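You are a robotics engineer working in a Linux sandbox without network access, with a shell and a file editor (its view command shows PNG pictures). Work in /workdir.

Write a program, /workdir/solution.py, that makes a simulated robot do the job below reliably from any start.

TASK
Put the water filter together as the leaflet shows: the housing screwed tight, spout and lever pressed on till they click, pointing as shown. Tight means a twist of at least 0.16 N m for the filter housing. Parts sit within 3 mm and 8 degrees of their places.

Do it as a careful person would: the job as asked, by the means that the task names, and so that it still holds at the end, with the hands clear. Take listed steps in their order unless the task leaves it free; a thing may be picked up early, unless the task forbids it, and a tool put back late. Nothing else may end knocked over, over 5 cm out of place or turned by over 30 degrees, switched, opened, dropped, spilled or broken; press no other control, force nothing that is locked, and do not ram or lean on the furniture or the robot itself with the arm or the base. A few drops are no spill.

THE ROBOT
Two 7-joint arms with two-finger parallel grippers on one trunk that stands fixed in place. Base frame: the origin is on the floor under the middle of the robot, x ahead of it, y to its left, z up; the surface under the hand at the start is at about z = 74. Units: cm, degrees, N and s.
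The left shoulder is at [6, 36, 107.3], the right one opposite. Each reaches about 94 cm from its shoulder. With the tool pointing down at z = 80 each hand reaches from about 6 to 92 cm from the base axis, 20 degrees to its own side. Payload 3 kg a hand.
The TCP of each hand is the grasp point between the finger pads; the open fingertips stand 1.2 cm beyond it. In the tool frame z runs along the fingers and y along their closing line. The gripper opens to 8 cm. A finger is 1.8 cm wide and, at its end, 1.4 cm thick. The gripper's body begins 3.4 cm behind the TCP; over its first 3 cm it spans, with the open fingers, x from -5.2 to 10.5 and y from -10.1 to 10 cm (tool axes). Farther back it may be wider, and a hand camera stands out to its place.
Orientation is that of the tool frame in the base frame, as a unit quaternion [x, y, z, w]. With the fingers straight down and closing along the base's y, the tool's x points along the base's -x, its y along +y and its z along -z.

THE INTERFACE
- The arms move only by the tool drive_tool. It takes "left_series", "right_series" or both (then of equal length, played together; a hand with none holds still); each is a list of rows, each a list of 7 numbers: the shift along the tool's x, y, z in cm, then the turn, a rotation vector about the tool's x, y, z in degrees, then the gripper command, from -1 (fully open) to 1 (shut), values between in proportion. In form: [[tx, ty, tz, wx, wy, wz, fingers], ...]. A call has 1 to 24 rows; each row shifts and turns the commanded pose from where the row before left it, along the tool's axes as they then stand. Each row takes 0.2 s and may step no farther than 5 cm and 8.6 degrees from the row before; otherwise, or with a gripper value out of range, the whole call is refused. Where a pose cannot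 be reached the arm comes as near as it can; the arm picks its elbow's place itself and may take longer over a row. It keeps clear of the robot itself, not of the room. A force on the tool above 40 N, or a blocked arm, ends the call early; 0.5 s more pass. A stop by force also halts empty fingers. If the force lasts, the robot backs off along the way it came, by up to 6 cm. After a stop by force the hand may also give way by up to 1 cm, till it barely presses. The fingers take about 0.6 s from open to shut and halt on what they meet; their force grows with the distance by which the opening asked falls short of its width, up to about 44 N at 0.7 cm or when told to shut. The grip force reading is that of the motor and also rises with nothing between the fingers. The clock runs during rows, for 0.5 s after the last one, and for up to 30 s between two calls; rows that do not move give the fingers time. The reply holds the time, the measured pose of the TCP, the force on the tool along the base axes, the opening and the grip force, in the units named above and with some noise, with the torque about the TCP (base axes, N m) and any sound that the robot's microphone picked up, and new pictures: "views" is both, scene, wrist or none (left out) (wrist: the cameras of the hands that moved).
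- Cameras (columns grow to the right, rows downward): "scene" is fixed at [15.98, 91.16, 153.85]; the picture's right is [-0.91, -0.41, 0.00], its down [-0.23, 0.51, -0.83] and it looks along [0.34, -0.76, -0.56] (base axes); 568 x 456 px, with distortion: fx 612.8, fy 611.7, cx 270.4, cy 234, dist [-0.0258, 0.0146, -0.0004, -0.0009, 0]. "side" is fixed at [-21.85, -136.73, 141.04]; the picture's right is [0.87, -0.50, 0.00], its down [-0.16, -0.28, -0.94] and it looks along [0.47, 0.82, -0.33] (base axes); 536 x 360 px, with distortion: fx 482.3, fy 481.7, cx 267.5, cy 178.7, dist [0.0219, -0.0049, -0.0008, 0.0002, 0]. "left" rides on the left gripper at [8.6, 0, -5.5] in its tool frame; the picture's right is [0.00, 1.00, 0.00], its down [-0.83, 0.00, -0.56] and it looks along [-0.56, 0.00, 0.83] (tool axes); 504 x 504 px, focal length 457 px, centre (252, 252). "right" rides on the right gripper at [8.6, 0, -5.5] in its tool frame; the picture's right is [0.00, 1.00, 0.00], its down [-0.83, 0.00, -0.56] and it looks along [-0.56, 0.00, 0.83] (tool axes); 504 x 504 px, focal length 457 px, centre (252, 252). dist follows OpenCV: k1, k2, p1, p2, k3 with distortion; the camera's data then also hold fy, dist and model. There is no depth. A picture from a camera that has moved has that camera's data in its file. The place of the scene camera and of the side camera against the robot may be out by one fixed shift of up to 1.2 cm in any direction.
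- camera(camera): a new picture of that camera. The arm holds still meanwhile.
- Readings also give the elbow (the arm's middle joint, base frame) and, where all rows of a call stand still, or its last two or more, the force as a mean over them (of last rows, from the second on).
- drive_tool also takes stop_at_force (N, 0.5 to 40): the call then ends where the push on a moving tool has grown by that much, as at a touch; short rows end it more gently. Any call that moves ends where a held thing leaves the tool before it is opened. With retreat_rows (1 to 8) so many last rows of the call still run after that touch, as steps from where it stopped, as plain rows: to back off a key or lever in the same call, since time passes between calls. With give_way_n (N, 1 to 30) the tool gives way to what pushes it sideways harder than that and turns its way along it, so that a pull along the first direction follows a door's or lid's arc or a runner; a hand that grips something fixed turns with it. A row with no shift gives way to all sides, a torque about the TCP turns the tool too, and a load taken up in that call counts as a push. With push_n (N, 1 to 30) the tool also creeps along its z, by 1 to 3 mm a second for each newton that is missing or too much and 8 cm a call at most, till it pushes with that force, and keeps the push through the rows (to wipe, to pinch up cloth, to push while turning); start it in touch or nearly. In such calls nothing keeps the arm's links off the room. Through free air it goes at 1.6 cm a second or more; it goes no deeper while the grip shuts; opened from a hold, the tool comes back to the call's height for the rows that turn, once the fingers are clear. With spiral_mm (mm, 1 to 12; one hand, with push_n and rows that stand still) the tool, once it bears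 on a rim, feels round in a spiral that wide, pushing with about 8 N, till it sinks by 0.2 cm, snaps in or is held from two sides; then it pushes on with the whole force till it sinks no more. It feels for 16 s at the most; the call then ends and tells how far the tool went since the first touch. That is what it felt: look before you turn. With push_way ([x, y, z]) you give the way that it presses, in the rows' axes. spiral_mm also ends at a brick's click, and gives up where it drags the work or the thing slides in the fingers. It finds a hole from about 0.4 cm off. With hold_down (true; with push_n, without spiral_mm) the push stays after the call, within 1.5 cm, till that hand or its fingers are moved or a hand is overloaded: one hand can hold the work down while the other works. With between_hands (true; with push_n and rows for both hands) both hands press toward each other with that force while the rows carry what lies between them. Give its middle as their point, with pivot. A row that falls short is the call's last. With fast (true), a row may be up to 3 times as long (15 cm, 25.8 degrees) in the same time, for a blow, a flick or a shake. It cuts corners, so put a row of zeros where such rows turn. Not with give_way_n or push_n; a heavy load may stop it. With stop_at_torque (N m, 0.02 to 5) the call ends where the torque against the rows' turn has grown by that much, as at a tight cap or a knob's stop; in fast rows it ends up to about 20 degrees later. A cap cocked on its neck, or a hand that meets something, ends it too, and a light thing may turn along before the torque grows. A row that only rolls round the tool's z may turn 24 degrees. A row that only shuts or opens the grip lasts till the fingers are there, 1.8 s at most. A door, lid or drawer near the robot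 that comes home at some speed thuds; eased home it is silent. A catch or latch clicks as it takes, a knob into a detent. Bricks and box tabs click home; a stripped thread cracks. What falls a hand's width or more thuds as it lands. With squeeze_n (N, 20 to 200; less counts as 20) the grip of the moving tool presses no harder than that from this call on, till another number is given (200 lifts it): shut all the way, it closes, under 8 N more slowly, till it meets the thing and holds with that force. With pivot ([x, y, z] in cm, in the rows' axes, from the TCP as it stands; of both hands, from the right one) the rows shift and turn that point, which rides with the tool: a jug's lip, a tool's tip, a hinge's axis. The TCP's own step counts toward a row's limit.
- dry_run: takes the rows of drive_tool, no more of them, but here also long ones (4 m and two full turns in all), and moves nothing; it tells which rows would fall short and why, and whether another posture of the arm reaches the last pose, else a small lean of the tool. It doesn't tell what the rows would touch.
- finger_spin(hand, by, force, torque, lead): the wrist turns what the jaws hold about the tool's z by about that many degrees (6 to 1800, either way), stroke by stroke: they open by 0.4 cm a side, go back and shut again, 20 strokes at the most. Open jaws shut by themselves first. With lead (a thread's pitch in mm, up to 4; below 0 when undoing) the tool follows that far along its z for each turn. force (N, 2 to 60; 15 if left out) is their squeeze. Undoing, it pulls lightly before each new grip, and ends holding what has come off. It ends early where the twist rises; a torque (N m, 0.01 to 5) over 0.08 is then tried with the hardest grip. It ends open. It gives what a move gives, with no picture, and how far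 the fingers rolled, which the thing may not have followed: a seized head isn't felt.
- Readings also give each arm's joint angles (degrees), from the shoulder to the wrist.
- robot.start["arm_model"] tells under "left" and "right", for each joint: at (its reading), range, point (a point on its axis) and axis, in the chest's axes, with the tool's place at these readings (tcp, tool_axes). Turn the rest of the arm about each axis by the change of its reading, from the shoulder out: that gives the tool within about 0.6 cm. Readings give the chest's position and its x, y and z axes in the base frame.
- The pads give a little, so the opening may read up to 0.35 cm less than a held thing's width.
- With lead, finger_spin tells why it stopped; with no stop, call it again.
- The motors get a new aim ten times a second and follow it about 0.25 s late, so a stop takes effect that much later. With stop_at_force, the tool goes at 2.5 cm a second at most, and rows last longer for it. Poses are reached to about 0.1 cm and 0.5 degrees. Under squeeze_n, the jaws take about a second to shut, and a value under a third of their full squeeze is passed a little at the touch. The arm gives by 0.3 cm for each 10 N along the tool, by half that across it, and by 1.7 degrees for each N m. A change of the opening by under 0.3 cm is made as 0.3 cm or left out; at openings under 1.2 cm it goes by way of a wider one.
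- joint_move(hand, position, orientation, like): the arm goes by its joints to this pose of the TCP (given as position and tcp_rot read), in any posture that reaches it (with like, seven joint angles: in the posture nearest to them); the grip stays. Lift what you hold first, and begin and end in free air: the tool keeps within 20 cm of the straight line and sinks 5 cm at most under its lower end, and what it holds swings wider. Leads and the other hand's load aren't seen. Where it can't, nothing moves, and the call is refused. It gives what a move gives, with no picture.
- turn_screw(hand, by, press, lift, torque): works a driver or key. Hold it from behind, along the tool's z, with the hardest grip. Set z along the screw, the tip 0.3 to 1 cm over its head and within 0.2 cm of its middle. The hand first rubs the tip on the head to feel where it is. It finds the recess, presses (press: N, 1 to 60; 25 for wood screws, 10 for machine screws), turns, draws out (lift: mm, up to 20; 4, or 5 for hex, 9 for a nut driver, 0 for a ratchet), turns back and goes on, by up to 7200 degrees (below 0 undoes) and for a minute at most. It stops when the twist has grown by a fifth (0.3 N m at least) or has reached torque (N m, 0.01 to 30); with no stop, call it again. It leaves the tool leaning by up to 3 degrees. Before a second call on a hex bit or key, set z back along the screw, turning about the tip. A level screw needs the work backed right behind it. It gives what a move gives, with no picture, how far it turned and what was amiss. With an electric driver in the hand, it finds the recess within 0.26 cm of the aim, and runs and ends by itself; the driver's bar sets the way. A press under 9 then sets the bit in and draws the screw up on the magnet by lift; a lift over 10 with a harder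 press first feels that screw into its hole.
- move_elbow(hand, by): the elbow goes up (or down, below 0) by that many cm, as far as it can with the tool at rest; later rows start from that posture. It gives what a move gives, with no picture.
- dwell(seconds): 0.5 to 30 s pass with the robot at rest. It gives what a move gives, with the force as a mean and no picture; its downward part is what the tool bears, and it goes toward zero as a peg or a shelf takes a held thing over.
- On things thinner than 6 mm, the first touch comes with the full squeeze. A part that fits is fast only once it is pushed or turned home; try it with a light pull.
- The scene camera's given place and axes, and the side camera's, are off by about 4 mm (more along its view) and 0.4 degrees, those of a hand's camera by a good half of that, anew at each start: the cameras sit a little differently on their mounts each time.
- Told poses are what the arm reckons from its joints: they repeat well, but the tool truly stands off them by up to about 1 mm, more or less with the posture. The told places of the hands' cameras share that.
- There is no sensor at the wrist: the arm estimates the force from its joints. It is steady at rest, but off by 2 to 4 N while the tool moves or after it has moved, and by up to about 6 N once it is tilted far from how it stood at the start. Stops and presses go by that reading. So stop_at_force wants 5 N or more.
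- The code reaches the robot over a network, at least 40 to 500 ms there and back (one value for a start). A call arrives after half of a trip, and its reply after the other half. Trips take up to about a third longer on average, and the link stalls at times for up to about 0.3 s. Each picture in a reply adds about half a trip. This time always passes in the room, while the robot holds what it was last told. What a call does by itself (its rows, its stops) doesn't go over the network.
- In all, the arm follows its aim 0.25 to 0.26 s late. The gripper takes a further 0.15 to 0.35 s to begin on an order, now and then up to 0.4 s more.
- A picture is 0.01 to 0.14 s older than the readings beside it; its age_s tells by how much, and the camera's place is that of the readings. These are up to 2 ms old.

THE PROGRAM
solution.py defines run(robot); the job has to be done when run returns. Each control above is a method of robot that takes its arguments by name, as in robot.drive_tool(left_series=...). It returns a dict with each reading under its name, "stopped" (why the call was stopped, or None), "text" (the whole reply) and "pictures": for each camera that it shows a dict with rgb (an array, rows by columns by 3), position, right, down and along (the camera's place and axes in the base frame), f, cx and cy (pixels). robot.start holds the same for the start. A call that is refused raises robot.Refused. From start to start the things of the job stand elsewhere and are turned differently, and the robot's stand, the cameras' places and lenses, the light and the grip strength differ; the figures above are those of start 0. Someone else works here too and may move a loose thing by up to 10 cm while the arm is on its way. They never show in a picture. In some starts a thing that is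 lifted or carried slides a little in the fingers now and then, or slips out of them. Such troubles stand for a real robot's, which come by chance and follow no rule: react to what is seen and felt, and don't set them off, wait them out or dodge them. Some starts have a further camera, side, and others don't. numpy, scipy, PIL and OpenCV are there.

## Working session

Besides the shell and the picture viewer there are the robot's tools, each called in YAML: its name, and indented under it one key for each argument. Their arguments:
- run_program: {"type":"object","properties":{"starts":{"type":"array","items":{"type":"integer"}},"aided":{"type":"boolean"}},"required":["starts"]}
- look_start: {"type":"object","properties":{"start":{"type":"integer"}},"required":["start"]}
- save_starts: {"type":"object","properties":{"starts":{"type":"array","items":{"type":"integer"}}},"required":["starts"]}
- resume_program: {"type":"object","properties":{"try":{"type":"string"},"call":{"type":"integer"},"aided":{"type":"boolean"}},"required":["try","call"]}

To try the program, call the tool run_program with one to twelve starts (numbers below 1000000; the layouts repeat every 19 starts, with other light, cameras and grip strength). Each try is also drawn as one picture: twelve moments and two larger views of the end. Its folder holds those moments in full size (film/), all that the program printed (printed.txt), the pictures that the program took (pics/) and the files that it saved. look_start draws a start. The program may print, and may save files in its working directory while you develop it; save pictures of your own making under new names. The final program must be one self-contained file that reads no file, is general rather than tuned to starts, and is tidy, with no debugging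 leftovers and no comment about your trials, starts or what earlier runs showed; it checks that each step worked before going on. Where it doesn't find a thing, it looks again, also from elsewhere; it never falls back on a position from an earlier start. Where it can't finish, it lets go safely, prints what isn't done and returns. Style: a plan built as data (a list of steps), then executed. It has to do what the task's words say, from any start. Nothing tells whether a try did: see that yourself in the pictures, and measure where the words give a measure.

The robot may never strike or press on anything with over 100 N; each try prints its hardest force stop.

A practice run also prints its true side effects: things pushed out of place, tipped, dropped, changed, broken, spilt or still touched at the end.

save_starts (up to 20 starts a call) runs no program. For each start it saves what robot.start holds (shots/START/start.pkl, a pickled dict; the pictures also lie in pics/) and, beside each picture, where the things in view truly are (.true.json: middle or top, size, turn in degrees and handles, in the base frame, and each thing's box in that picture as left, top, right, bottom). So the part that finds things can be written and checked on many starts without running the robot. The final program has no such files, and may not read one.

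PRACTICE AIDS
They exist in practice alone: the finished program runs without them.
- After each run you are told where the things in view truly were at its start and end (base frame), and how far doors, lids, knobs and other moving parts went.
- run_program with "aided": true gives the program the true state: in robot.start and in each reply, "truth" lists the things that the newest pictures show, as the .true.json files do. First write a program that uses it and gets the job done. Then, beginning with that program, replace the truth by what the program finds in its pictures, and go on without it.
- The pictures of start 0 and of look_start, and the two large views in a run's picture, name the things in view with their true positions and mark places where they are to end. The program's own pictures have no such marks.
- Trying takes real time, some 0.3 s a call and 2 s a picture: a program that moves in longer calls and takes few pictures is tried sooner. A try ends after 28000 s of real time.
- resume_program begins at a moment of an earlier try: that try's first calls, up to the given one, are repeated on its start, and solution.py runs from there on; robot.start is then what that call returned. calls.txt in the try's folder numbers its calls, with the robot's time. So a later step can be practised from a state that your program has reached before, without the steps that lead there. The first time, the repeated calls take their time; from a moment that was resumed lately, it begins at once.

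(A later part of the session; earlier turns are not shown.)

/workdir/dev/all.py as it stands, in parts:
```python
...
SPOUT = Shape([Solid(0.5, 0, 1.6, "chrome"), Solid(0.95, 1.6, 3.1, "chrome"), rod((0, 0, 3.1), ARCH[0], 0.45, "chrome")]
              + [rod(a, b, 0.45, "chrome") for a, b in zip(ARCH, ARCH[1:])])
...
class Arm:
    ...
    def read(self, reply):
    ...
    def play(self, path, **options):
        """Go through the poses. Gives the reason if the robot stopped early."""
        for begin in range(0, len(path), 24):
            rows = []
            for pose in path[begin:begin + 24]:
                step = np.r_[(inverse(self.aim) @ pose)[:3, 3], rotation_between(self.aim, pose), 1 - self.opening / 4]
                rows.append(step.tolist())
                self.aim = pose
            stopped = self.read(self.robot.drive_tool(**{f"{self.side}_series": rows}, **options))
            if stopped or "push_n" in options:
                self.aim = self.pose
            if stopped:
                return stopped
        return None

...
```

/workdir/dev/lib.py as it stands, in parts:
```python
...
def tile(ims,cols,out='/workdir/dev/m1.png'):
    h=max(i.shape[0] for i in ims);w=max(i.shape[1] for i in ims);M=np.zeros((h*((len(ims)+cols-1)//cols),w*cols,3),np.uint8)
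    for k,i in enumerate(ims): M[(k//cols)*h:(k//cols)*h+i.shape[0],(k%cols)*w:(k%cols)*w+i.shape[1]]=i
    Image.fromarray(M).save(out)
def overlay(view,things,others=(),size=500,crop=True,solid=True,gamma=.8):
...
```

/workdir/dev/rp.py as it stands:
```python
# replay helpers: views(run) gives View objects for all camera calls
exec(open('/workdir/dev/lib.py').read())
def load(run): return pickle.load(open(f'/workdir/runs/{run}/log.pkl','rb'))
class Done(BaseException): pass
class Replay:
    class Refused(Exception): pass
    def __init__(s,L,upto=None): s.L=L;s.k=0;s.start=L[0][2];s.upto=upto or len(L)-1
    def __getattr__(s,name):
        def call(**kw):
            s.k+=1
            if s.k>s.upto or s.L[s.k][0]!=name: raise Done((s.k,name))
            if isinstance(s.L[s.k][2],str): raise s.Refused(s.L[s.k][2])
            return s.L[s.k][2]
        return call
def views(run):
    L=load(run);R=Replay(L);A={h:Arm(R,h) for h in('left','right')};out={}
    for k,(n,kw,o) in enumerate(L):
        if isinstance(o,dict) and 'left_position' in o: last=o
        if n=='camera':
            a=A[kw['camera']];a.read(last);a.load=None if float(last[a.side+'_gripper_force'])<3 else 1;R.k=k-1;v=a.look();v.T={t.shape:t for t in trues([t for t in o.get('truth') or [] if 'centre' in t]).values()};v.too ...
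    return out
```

```bash
cd /workdir/runs; grep -h -E "SLID|TROUBLE" 021_start6*/notes.txt | cut -c1-150; for s in 61 62; do echo == $s; sed -n '/SCREW/,$p' 021_start$s/notes.txt | sed -e 's/stopped in row \([0-9]*\) ([a-z]* hand): /r\1 /' -e 's/the commanded pose.*| heard/|/' -e "s/drive_tool//; s/'//g" | grep -v '^ *File\|^     ' | cut -c1-210 | head -42; done
```

```text
 22   39.3   SLID seal [-3.86  8.65  2.09] tilt 0 z 74.6 w 2.2
 22   39.3 TROUBLE in take a part slipped out of the right hand
160  279.5   SLID housing [ 0.06 -0.11 -0.26] tilt 0 z 83.5 w 3.8
207  377.3   SLID spout [-0.02  0.13 -0.22] tilt 3 z 85.1 w 0.9
218  387.0 TROUBLE in seat the spout does not go down to its seat
184  337.9   SLID housing [-0.06  0.09 -0.23] tilt 0 z 83.4 w 3.83
186  343.3 TROUBLE in screw the housing does not get tight
 48   75.3   SLID cartridge [ 0.17 -0.03 -0.19] tilt 1 z 85.3 w 3.35
153  258.1   SLID housing [ 0.2  -0.16 -0.14] tilt 0 z 83.5 w 3.85
160  276.8   SLID housing [ 0.2  -0.13 -0.26] tilt 0 z 83.5 w 3.8
167  296.3   SLID housing [ 0.1  -0.15 -0.26] tilt 0 z 83.5 w 3.8
174  314.6   SLID housing [ 0.17 -0.15 -0.2 ] tilt 0 z 83.4 w 3.85
181  332.4   SLID housing [ 0.23 -0.12 -0.25] tilt 0 z 83.4 w 3.85
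183  338.6   SLID housing [-0.25  0.04  0.  ] tilt 0 z 83.3 w 3.85
184  339.4 TROUBLE in screw the housing does not get tight
 32   58.4   SLID seal [ 0.13  0.   -0.24] tilt 5 z 80.1 w 2.38
208  408.6 TROUBLE in seat the spout does not go down to its seat
 30   58.7   SLID seal [ 0.2  -0.02 -0.15] tilt 0 z 80.9 w 2.42
109  203.9 TROUBLE in set_down the left arm did not get where it should: it found no way there; nothing moved
169  301.1   SLID housing [ 0.35  0.02 -0.1 ] tilt 0 z 83.1 w 3.8
195  345.2   SLID spout [ 0.3   0.05 -0.02] tilt 15 z 82.6 w 0.9
196  350.7   SLID spout [ 0.32 -0.03  0.16] tilt 21 z 82.3 w 0.9
196  350.7 TROUBLE in click the spout does not click
== 61
147  245.2 SCREW
148  248.7    *  {push_n: 14, stop_at_torque: 0.35} | None | heard None z 89.79 F [-4.6, -0.8, 11.2] T [-0.32, 0.44, 0.04] w 3.83 j7 92.9
153  261.5    *  {push_n: 14, stop_at_torque: 0.35} | None | heard None z 89.6 F [-8.3, -3.7, 12.9] T [-0.06, 0.22, 0.03] w 3.86 j7 -20.5
155  266.8    *  {push_n: 14, stop_at_torque: 0.35} | None | heard None z 89.43 F [-5.1, -0.2, 12.5] T [-0.16, 0.11, 0.1] w 3.86 j7 89.4
160  279.5   SLID housing [ 0.06 -0.11 -0.26] tilt 0 z 83.5 w 3.8
160  279.5    *  {push_n: 14, stop_at_torque: 0.35} | None | heard None z 89.26 F [-3.0, -1.8, 12.2] T [-0.2, 0.46, -0.02] w 3.8 j7 -20.5
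162  285.0    *  {push_n: 14, stop_at_torque: 0.35} | None | heard None z 89.15 F [-4.0, -1.8, 12.5] T [-0.35, 0.09, 0.1] w 3.8 j7 89.7
167  298.1    *  {push_n: 14, stop_at_torque: 0.35} | None | heard None z 89.22 F [-7.2, -4.4, 14.0] T [0.16, 0.2, 0.13] w 3.86 j7 -20.3
169  303.5    *  {push_n: 14, stop_at_torque: 0.35} | None | heard None z 89.12 F [-6.1, -1.1, 13.6] T [0.15, -0.1, 0.08] w 3.86 j7 89.4
174  316.2    *  {push_n: 14, stop_at_torque: 0.35} | None | heard None z 89.02 F [-3.7, -5.3, 14.6] T [0.05, 0.19, 0.02] w 3.86 j7 -20.0
176  321.8    *  {push_n: 14, stop_at_torque: 0.35} | r15 the torque grew by the amount asked; | None z 88.95 F [-1.4, 1.3, 1.2] T [-0.35, -0.03, -0.04] w 3.86 j7 50.2
177  325.1    *  {push_n: 14, hold_down: True} | None | heard None z 88.94 F [-4.5, -1.5, 13.8] T [-0.4, 0.18, 0.28] w 3.86 j7 54.9
181  331.6    *  {} | r1 the force on the tool passed its limit at 40 N (the readings are from after the | heard None z 89.07 F [-1.9, 1.0, 2.7] T [-0.27, -0.11, 0.11] w 5.13 j7 -170.0
182  337.8    *  {push_n: 14, stop_at_torque: 0.35} | r23 the torque grew by the amount asked; | None z 88.93 F [-1.1, 5.1, 1.7] T [-0.37, 0.07, 0.15] w 3.8 j7 -41.5
183  341.1    *  {push_n: 14, hold_down: True} | None | heard None z 88.92 F [-4.4, 2.4, 13.6] T [-0.25, 0.18, 0.67] w 3.8 j7 -36.9
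184  341.9   note housing [66.61 -3.12 82.9 ] h72.2 l0.4 ERR [ 0.01  0.18 -2.1 ] true yaw -142.0 tilt 0 sup 0.30 score 0.80
187  344.8 CHECK_SEAT
187  344.8   note base [66.28  0.19 76.79] h82.1 l0.1 ERR [ 0.08 -0.01 -0.11] true yaw 82.0 tilt 0 sup 0.50 score 0.80
187  344.8   note housing [66.71 -3.2  83.05] h82.0 l0.1 ERR [ 0.01 -0.   -0.05] true yaw 37.0 tilt 0 sup 0.45 score 0.95
187  344.8 TAKE spout left tilt 0 worth 5.0
193  355.0   note spout [ 57.65 -22.82  80.9 ] h-76.0 l3.0 ERR [-0.05 -0.02 -0.2 ] true yaw -76.0 tilt 3 sup 0.55 score 1.16
198  362.0   load spout [ 57.79 -22.89  83.11] h-76.0 l2.7 ERR [-0.01  0.01 -0.09] true yaw -77.0 tilt 2 sup 0.77 w 0.9 inhand [-0.06  0.02  8.69]
198  362.0 took True w 0.9
198  362.0 SEAT
201  370.0   note base [66.29  0.27 76.81] h82.1 l0.1 ERR [ 0.09  0.07 -0.09] true yaw 82.0 tilt 0 sup 0.54 score 0.59
201  370.0   load spout [66.51  7.86 86.92] h81.6 l0.6 ERR [ 0.11  0.06 -0.08] true yaw 81.0 tilt 3 sup 0.92 w 0.9 inhand [-0.12  0.04  8.68]
204  373.2   note base [66.29  0.29 76.8 ] h82.0 l0.1 ERR [ 0.09  0.09 -0.1 ] true yaw 82.0 tilt 0 sup 0.50 score 0.67
204  373.2   load spout [66.42  7.98 84.95] h82.5 l0.7 ERR [ 0.12 -0.02 -0.15] true yaw 82.0 tilt 3 sup 0.91 w 0.9 inhand [-0.05  0.03  8.69]
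206  376.4    *  {stop_at_force: 6} | r5 the force on the tool changed by as much as was asked; | None z 87.17 F [-0.1, -1.7, 0.4] T [0.22, -0.01, 0.24] w 0.9 j7 69.4
207  377.3   SLID spout [-0.02  0.13 -0.22] tilt 3 z 85.1 w 0.9
208  377.3   note base [66.28  0.27 76.8 ] h82.0 l0.1 ERR [ 0.08  0.07 -0.1 ] true yaw 82.0 tilt 0 sup 0.50 score 0.90
208  377.3   load spout [66.41  7.86 84.89] h81.8 l3.9 ERR [ 0.11 -0.14 -0.21] true yaw 81.0 tilt 3 sup 0.96 w 0.9 inhand [0.43 0.03 8.59]
210  378.9   note base [66.29  0.26 76.8 ] h82.0 l0.1 ERR [ 0.09  0.06 -0.1 ] true yaw 82.0 tilt 0 sup 0.54 score 0.63
210  378.9   load spout [66.51  8.05 84.97] h81.6 l0.3 ERR [ 0.11 -0.15 -0.23] true yaw 81.0 tilt 5 sup 0.92 w 0.9 inhand [0.46 0.04 8.59]
212  382.0    *  {stop_at_force: 6} | r4 the force on the tool changed by as much as was asked; | None z 87.17 F [-0.2, 0.4, 0.4] T [-0.01, -0.08, 0.39] w 0.9 j7 73.3
214  382.8   note base [66.3   0.27 76.81] h82.0 l0.1 ERR [ 0.1   0.07 -0.09] true yaw 82.0 tilt 0 sup 0.54 score 0.70
214  382.8   load spout [66.41  7.98 84.93] h82.2 l0.4 ERR [ 0.11 -0.12 -0.17] true yaw 82.0 tilt 5 sup 0.93 w 0.9 inhand [0.55 0.04 8.59]
216  386.1    *  {stop_at_force: 6} | r4 the force on the tool changed by as much as was asked; | None z 87.18 F [-1.1, -0.6, 0.3] T [0.11, -0.04, 0.48] w 0.9 j7 73.1
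218  387.0   note base [66.28  0.28 76.81] h81.9 l0.1 ERR [ 0.08  0.08 -0.09] true yaw 82.0 tilt 0 sup 0.54 score 0.62
218  387.0   load spout [66.52  8.01 84.96] h82.1 l0.2 ERR [ 0.02 -0.09 -0.24] true yaw 82.0 tilt 6 sup 0.89 w 0.9 inhand [0.57 0.04 8.59]
218  387.0 TROUBLE in seat the spout does not go down to its seat
218  387.0 Traceback (most recent call last):
== 62
144  233.3 SCREW
148  244.5    *  {push_n: 14, stop_at_torque: 0.35} | None | heard None z 89.72 F [-5.4, -4.4, 10.4] T [-0.05, -0.07, 0.22] w 3.86 j7 -25.0
150  250.4    *  {push_n: 14, stop_at_torque: 0.35} | None | heard None z 89.62 F [-7.2, -5.7, 14.0] T [-0.18, 0.04, 0.34] w 3.86 j7 92.0
155  263.2    *  {push_n: 14, stop_at_torque: 0.35} | None | heard None z 89.34 F [-5.3, -3.6, 14.1] T [-0.28, 0.01, 0.26] w 3.86 j7 -21.3
157  269.5    *  {push_n: 14, stop_at_torque: 0.35} | None | heard None z 89.25 F [-6.4, -2.3, 14.7] T [-0.33, -0.02, 0.36] w 3.86 j7 92.3
161  276.4    *  {} | r1 the force on the tool passed its limit at 40 N (the readings are from after the | heard None z 89.49 F [-1.9, 0.6, 1.3] T [-0.12, -0.08, 0.18] w 5.1 j7 -170.1
162  283.0    *  {push_n: 14, stop_at_torque: 0.35} | None | heard None z 89.34 F [-5.6, -8.2, 14.5] T [0.39, 0.07, 0.19] w 3.83 j7 -21.8
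164  288.4    *  {push_n: 14, stop_at_torque: 0.35} | None | heard None z 89.25 F [-7.0, -3.9, 14.8] T [-0.3, 0.04, 0.12] w 3.83 j7 92.2
169  300.9    *  {push_n: 14, stop_at_torque: 0.35} | None | heard None z 89.34 F [-5.2, -5.8, 12.1] T [0.11, 0.18, 0.19] w 3.86 j7 -21.4
171  306.8    *  {push_n: 14, stop_at_torque: 0.35} | None | heard None z 89.22 F [-3.4, -3.5, 14.3] T [-0.22, 0.25, 0.29] w 3.86 j7 92.4
176  319.3    *  {push_n: 14, stop_at_torque: 0.35} | None | heard None z 89.24 F [-5.5, -6.4, 14.7] T [0.05, 0.02, 0.28] w 3.8 j7 -21.8
178  324.8    *  {push_n: 14, stop_at_torque: 0.35} | None | heard None z 89.14 F [-5.6, -5.3, 13.4] T [-0.03, 0.23, 0.12] w 3.8 j7 92.1
182  331.0    *  {} | r1 the force on the tool passed its limit at 40 N (the readings are from after the | heard None z 89.36 F [-2.7, -1.2, 1.4] T [0.11, -0.22, 0.26] w 3.83 j7 -169.7
183  337.1    *  {push_n: 14, stop_at_torque: 0.35} | None | heard None z 89.26 F [-8.4, -9.2, 15.2] T [0.12, 0.23, 0.2] w 3.83 j7 -21.7
184  337.9   SLID housing [-0.06  0.09 -0.23] tilt 0 z 83.4 w 3.83
185  342.5    *  {push_n: 14, stop_at_torque: 0.35} | None | heard None z 89.13 F [-8.9, -2.7, 12.9] T [-0.03, -0.21, 0.32] w 3.83 j7 91.8
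186  343.3 TROUBLE in screw the housing does not get tight
186  343.3 Traceback (most recent call last):
    try: _run(_Proxy(robot))
    job.do(step)
    ~~~~~~^^^^^^
    try: r=f(*a,**k)
    self.recover(step, trouble)
    ~~~~~~~~~~~~^^^^^^^^^^^^^^^
    raise trouble
    if self.advance(step):
    try: r=f(*a,**k)
    (self.seat if to_seat else self.set_down)(step, leg)
    ~~~~~~~~~~~~~~~~~~~~~~~~~~~~~~~~~~~~~~~~~^^^^^^^^^^^
    try: r=f(*a,**k)
    self.screw(arm, leg.grip)
    ~~~~~~~~~~^^^^^^^^^^^^^^^
    try: r=f(*a,**k)
    raise Trouble("the housing does not get tight")
<run_path>.Trouble: the housing does not get tight
```

```bash
cd /workdir/dev; cat > q6.py <<'E'
exec(open('/workdir/dev/rp.py').read())
for r in('021_start62','021_start63'):
  L=load(r);print(L[0][2]['arm_model']['right']['range'][6]);k0=[int(l.split()[0]) for l in open(f'/workdir/runs/{r}/notes.txt') if 'SCREW' in l][0]
  for k in range(k0-1,min(len(L),k0+24)):
    n,kw,o=L[k]
    if n!='drive_tool': continue
    h='left' if 'left_series' in kw else 'right';rows=np.array(kw[h+'_series']);t=[t for t in o['truth'] if 'housing' in t['name']][0]
    print(k,len(rows),f"dz {rows[:,2].sum():.2f} rz {rows[:,5].sum():.0f} g {rows[-1,6]:.1f}",'P' if 'push_n' in kw else ' ',o[h+'_position'],o[h+'_width'],o[h+'_contact_force'],o[h+'_wrist_torque'][2],'|',t['centre'],t['yaw'],t['tilt'],str(o['stopped'])[30:60])
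V=views('021_start61');ims=[]
for k in(193,198,204,210):
    v=V[k];ims.append(overlay(v,[v.T[SPOUT]],size=500,crop=False))
V=views('021_start66')
for k in list(V)[-4:]:
    v=V[k];ims.append(overlay(v,[v.T[SPOUT]],size=500,crop=False))
tile(ims,4)
E
python q6.py
```

```text
[-209.0, 119.0]
143 1 dz 0.08 rz -0 g 1.0   [53.99, -2.08, 90.94] 3.83 [-2.0, -0.7, -1.4] 0.28 | [54.0, -2.1, 84.9] -109.0 0 
144 7 dz 1.00 rz 0 g 1.0   [53.91, -2.03, 89.94] 3.83 [-4.2, -1.3, -0.3] 0.36 | [54.0, -2.1, 83.9] -109.0 0 
145 1 dz 0.00 rz 0 g -0.5   [53.92, -2.03, 89.95] 6.23 [-3.4, -2.0, 1.2] 0.32 | [54.0, -2.0, 83.9] -109.0 0 
146 11 dz 0.00 rz -242 g -0.5   [53.94, -2.03, 89.93] 6.23 [-2.3, -1.1, -0.8] 0.3 | [54.0, -2.0, 83.9] -109.0 0 
147 1 dz 0.00 rz 0 g 1.0   [53.96, -2.06, 89.86] 3.86 [-3.4, -0.3, -0.7] 0.32 | [54.0, -2.0, 83.9] -109.0 0 
148 24 dz 0.00 rz 160 g 1.0 P [54.0, -2.04, 89.72] 3.86 [-5.4, -4.4, 10.4] 0.22 | [54.0, -2.0, 83.7] 91.0 0 
149 1 dz -0.60 rz 0 g 1.0   [53.99, -2.04, 89.72] 3.86 [-1.4, -2.0, -1.0] 0.25 | [54.0, -2.0, 83.8] 91.0 0 
150 20 dz 0.00 rz 124 g 1.0 P [54.0, -2.05, 89.62] 3.86 [-7.2, -5.7, 14.0] 0.34 | [54.0, -2.0, 83.6] -33.0 0 
151 1 dz -0.60 rz 0 g 1.0   [53.99, -2.06, 89.62] 3.86 [-3.4, -2.1, 2.0] 0.29 | [54.0, -2.0, 83.6] -33.0 0 
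152 1 dz 0.00 rz 0 g -0.5   [54.02, -2.08, 89.48] 6.15 [-4.0, -0.5, -1.4] 0.27 | [54.0, -2.0, 83.6] -33.0 0 
153 13 dz 0.00 rz -280 g -0.5   [53.98, -1.99, 89.51] 6.15 [-1.7, -1.8, -1.3] 0.21 | [54.0, -2.0, 83.7] -28.0 0 
154 1 dz 0.00 rz 0 g 1.0   [53.96, -2.03, 89.5] 3.86 [-2.1, -1.4, -1.2] 0.29 | [54.0, -2.0, 83.7] -28.0 0 
155 24 dz 0.00 rz 160 g 1.0 P [53.99, -2.01, 89.34] 3.86 [-5.3, -3.6, 14.1] 0.26 | [54.0, -2.0, 83.5] 172.0 0 
156 1 dz -0.60 rz 0 g 1.0   [53.98, -2.01, 89.35] 3.86 [-0.9, -0.5, 0.3] 0.26 | [54.0, -2.0, 83.5] 172.0 0 
157 20 dz 0.00 rz 120 g 1.0 P [53.99, -2.04, 89.25] 3.86 [-6.4, -2.3, 14.7] 0.36 | [54.0, -2.0, 83.4] 51.0 0 
158 1 dz -0.60 rz 0 g 1.0   [53.99, -2.04, 89.25] 3.86 [-3.5, 0.3, 3.3] 0.36 | [54.0, -2.0, 83.4] 51.0 0 
159 1 dz 0.00 rz 0 g -0.5   [54.01, -2.06, 89.24] 6.15 [-1.7, -0.9, 2.9] 0.43 | [54.0, -2.0, 83.4] 51.0 0 
160 13 dz 0.00 rz -281 g -0.5   [53.95, -1.95, 89.48] 6.15 [-3.4, -0.6, 6.8] 0.19 | [54.0, -2.0, 83.6] -40.0 0 
161 1 dz 0.00 rz 0 g 1.0   [53.98, -1.95, 89.49] 5.1 [-1.9, 0.6, 1.3] 0.18 | [54.0, -2.0, 83.6] -40.0 0  the force on the tool passed 
162 24 dz 0.00 rz 160 g 1.0 P [53.98, -2.03, 89.34] 3.83 [-5.6, -8.2, 14.5] 0.19 | [54.0, -2.0, 83.5] 161.0 0 
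163 1 dz -0.60 rz 0 g 1.0   [53.98, -2.03, 89.34] 3.83 [-3.4, -3.8, 1.4] 0.16 | [54.0, -2.0, 83.5] 160.0 0 
164 20 dz 0.00 rz 121 g 1.0 P [53.98, -1.94, 89.25] 3.83 [-7.0, -3.9, 14.8] 0.12 | [54.0, -2.0, 83.4] 40.0 0 
165 1 dz -0.60 rz 0 g 1.0   [53.98, -1.94, 89.25] 3.83 [-4.5, -1.8, 3.2] 0.07 | [54.0, -2.0, 83.4] 40.0 0 
166 1 dz 0.00 rz 0 g -0.5   [54.03, -1.91, 89.27] 6.21 [-1.2, -1.9, 2.7] 0.11 | [54.0, -2.0, 83.4] 41.0 0 
167 13 dz 0.00 rz -281 g -0.5   [53.96, -1.89, 89.47] 6.21 [-3.5, -1.0, 7.6] 0.24 | [54.0, -2.0, 83.6] -44.0 0 
[-209.0, 119.0]
144 1 dz 0.10 rz 0 g 1.0   [68.89, -0.09, 90.85] 3.8 [-0.5, 0.0, 1.0] 0.1 | [68.9, -0.2, 84.8] -70.0 0 
145 7 dz 1.00 rz -0 g 1.0   [68.92, -0.06, 89.89] 3.8 [-0.3, 0.3, 2.0] 0.05 | [68.9, -0.2, 83.9] -70.0 0 
146 24 dz 0.00 rz 160 g 1.0 P [68.89, 0.04, 89.76] 3.8 [-3.3, -2.2, 12.5] 0.05 | [69.0, 0.0, 83.8] 130.0 0 
147 1 dz -0.60 rz 0 g 1.0   [68.89, 0.03, 89.76] 3.8 [0.5, 1.6, 3.0] 0.0 | [69.0, 0.0, 83.8] 130.0 0 
148 17 dz 0.00 rz 99 g 1.0 P [68.9, 0.11, 89.65] 3.8 [-5.0, -1.2, 11.4] 0.12 | [69.0, 0.0, 83.7] 31.0 0 
149 1 dz -0.60 rz 0 g 1.0   [68.9, 0.11, 89.65] 3.8 [-1.0, 1.7, 1.4] 0.11 | [69.0, 0.0, 83.7] 30.0 0 
150 1 dz 0.00 rz 0 g -0.5   [68.87, -0.11, 89.56] 6.2 [-1.1, -0.3, 1.4] 0.05 | [69.0, 0.0, 83.7] 30.0 0 
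151 13 dz 0.00 rz -281 g -0.5   [68.93, 0.0, 89.62] 6.2 [-0.4, 0.6, 2.2] 0.0 | [69.0, 0.0, 83.7] 30.0 0 
152 1 dz 0.00 rz 0 g 1.0   [68.87, 0.01, 89.58] 3.85 [-2.4, 2.8, 1.4] 0.19 | [69.0, 0.0, 83.7] 30.0 0 
153 24 dz 0.00 rz 160 g 1.0 P [69.01, 0.16, 89.42] 3.85 [-2.6, 4.2, 12.5] 0.08 | [69.0, 0.0, 83.5] -130.0 0 
154 1 dz -0.60 rz 0 g 1.0   [69.03, 0.13, 89.44] 3.85 [-0.6, 5.0, 3.4] 0.01 | [69.0, 0.0, 83.5] -130.0 0 
155 19 dz 0.00 rz 118 g 1.0 P [68.98, -0.03, 89.3] 3.85 [-3.6, 0.9, 12.9] 0.06 | [69.0, 0.0, 83.4] 113.0 0 
156 1 dz -0.60 rz 0 g 1.0   [68.98, -0.04, 89.31] 3.85 [0.9, 3.3, 3.1] 0.07 | [69.0, 0.0, 83.4] 113.0 0 
157 1 dz 0.00 rz 0 g -0.5   [68.9, -0.14, 89.24] 6.15 [0.2, -0.3, 2.2] 0.11 | [69.0, 0.0, 83.4] 113.0 0 
158 13 dz 0.00 rz -279 g -0.5   [68.9, -0.05, 89.45] 6.12 [-2.3, 0.1, 3.4] 0.01 | [69.0, 0.0, 83.6] -28.0 0 
159 1 dz 0.00 rz 0 g 1.0   [68.9, 0.02, 89.46] 3.8 [-1.4, 2.9, 5.2] 0.03 | [69.0, 0.0, 83.6] -27.0 0 
160 24 dz 0.00 rz 160 g 1.0 P [69.01, 0.15, 89.3] 3.8 [-1.2, 1.6, 14.5] -0.02 | [69.0, 0.0, 83.5] 173.0 0 
161 1 dz -0.60 rz 0 g 1.0   [68.96, 0.14, 89.31] 3.8 [1.4, 3.9, 4.4] 0.04 | [69.0, 0.0, 83.5] 173.0 0 
162 19 dz 0.00 rz 118 g 1.0 P [68.94, 0.01, 89.2] 3.8 [-0.2, 0.0, 14.7] 0.0 | [69.0, 0.0, 83.4] 55.0 0 
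163 1 dz -0.60 rz 0 g 1.0   [68.94, -0.0, 89.2] 3.8 [3.7, 2.1, 4.4] 0.0 | [69.0, 0.0, 83.4] 55.0 0 
164 1 dz 0.00 rz 0 g -0.5   [68.93, 0.01, 89.19] 6.2 [0.6, 0.7, 1.3] -0.01 | [69.0, 0.0, 83.4] 55.0 0 
165 13 dz 0.00 rz -279 g -0.5   [68.9, -0.06, 89.39] 6.2 [-0.6, 0.3, 6.0] -0.08 | [69.0, 0.0, 83.6] -52.0 0 
166 1 dz 0.00 rz 0 g 1.0   [68.94, 0.08, 89.43] 3.83 [-2.5, 1.2, 7.4] 0.01 | [69.0, 0.0, 83.6] -51.0 0 
167 24 dz 0.00 rz 160 g 1.0 P [68.94, 0.08, 89.29] 3.8 [-5.9, 0.4, 13.8] 0.0 | [69.0, 0.0, 83.5] 149.0 0 
168 1 dz -0.60 rz 0 g 1.0   [68.94, 0.07, 89.29] 3.8 [-0.8, 3.2, 2.9] 0.09 | [69.0, 0.0, 83.5] 149.0 0 Traceback (most recent call last):
  File "/workdir/dev/q6.py", line 9, in <module>
    V=views('021_start61');ims=[]
  File "<string>", line 20, in views
  File "/workdir/dev/all.py", line 747, in read
    raise Dropped(f"a part slipped out of the {self.side} hand")
Dropped: a part slipped out of the right hand
```

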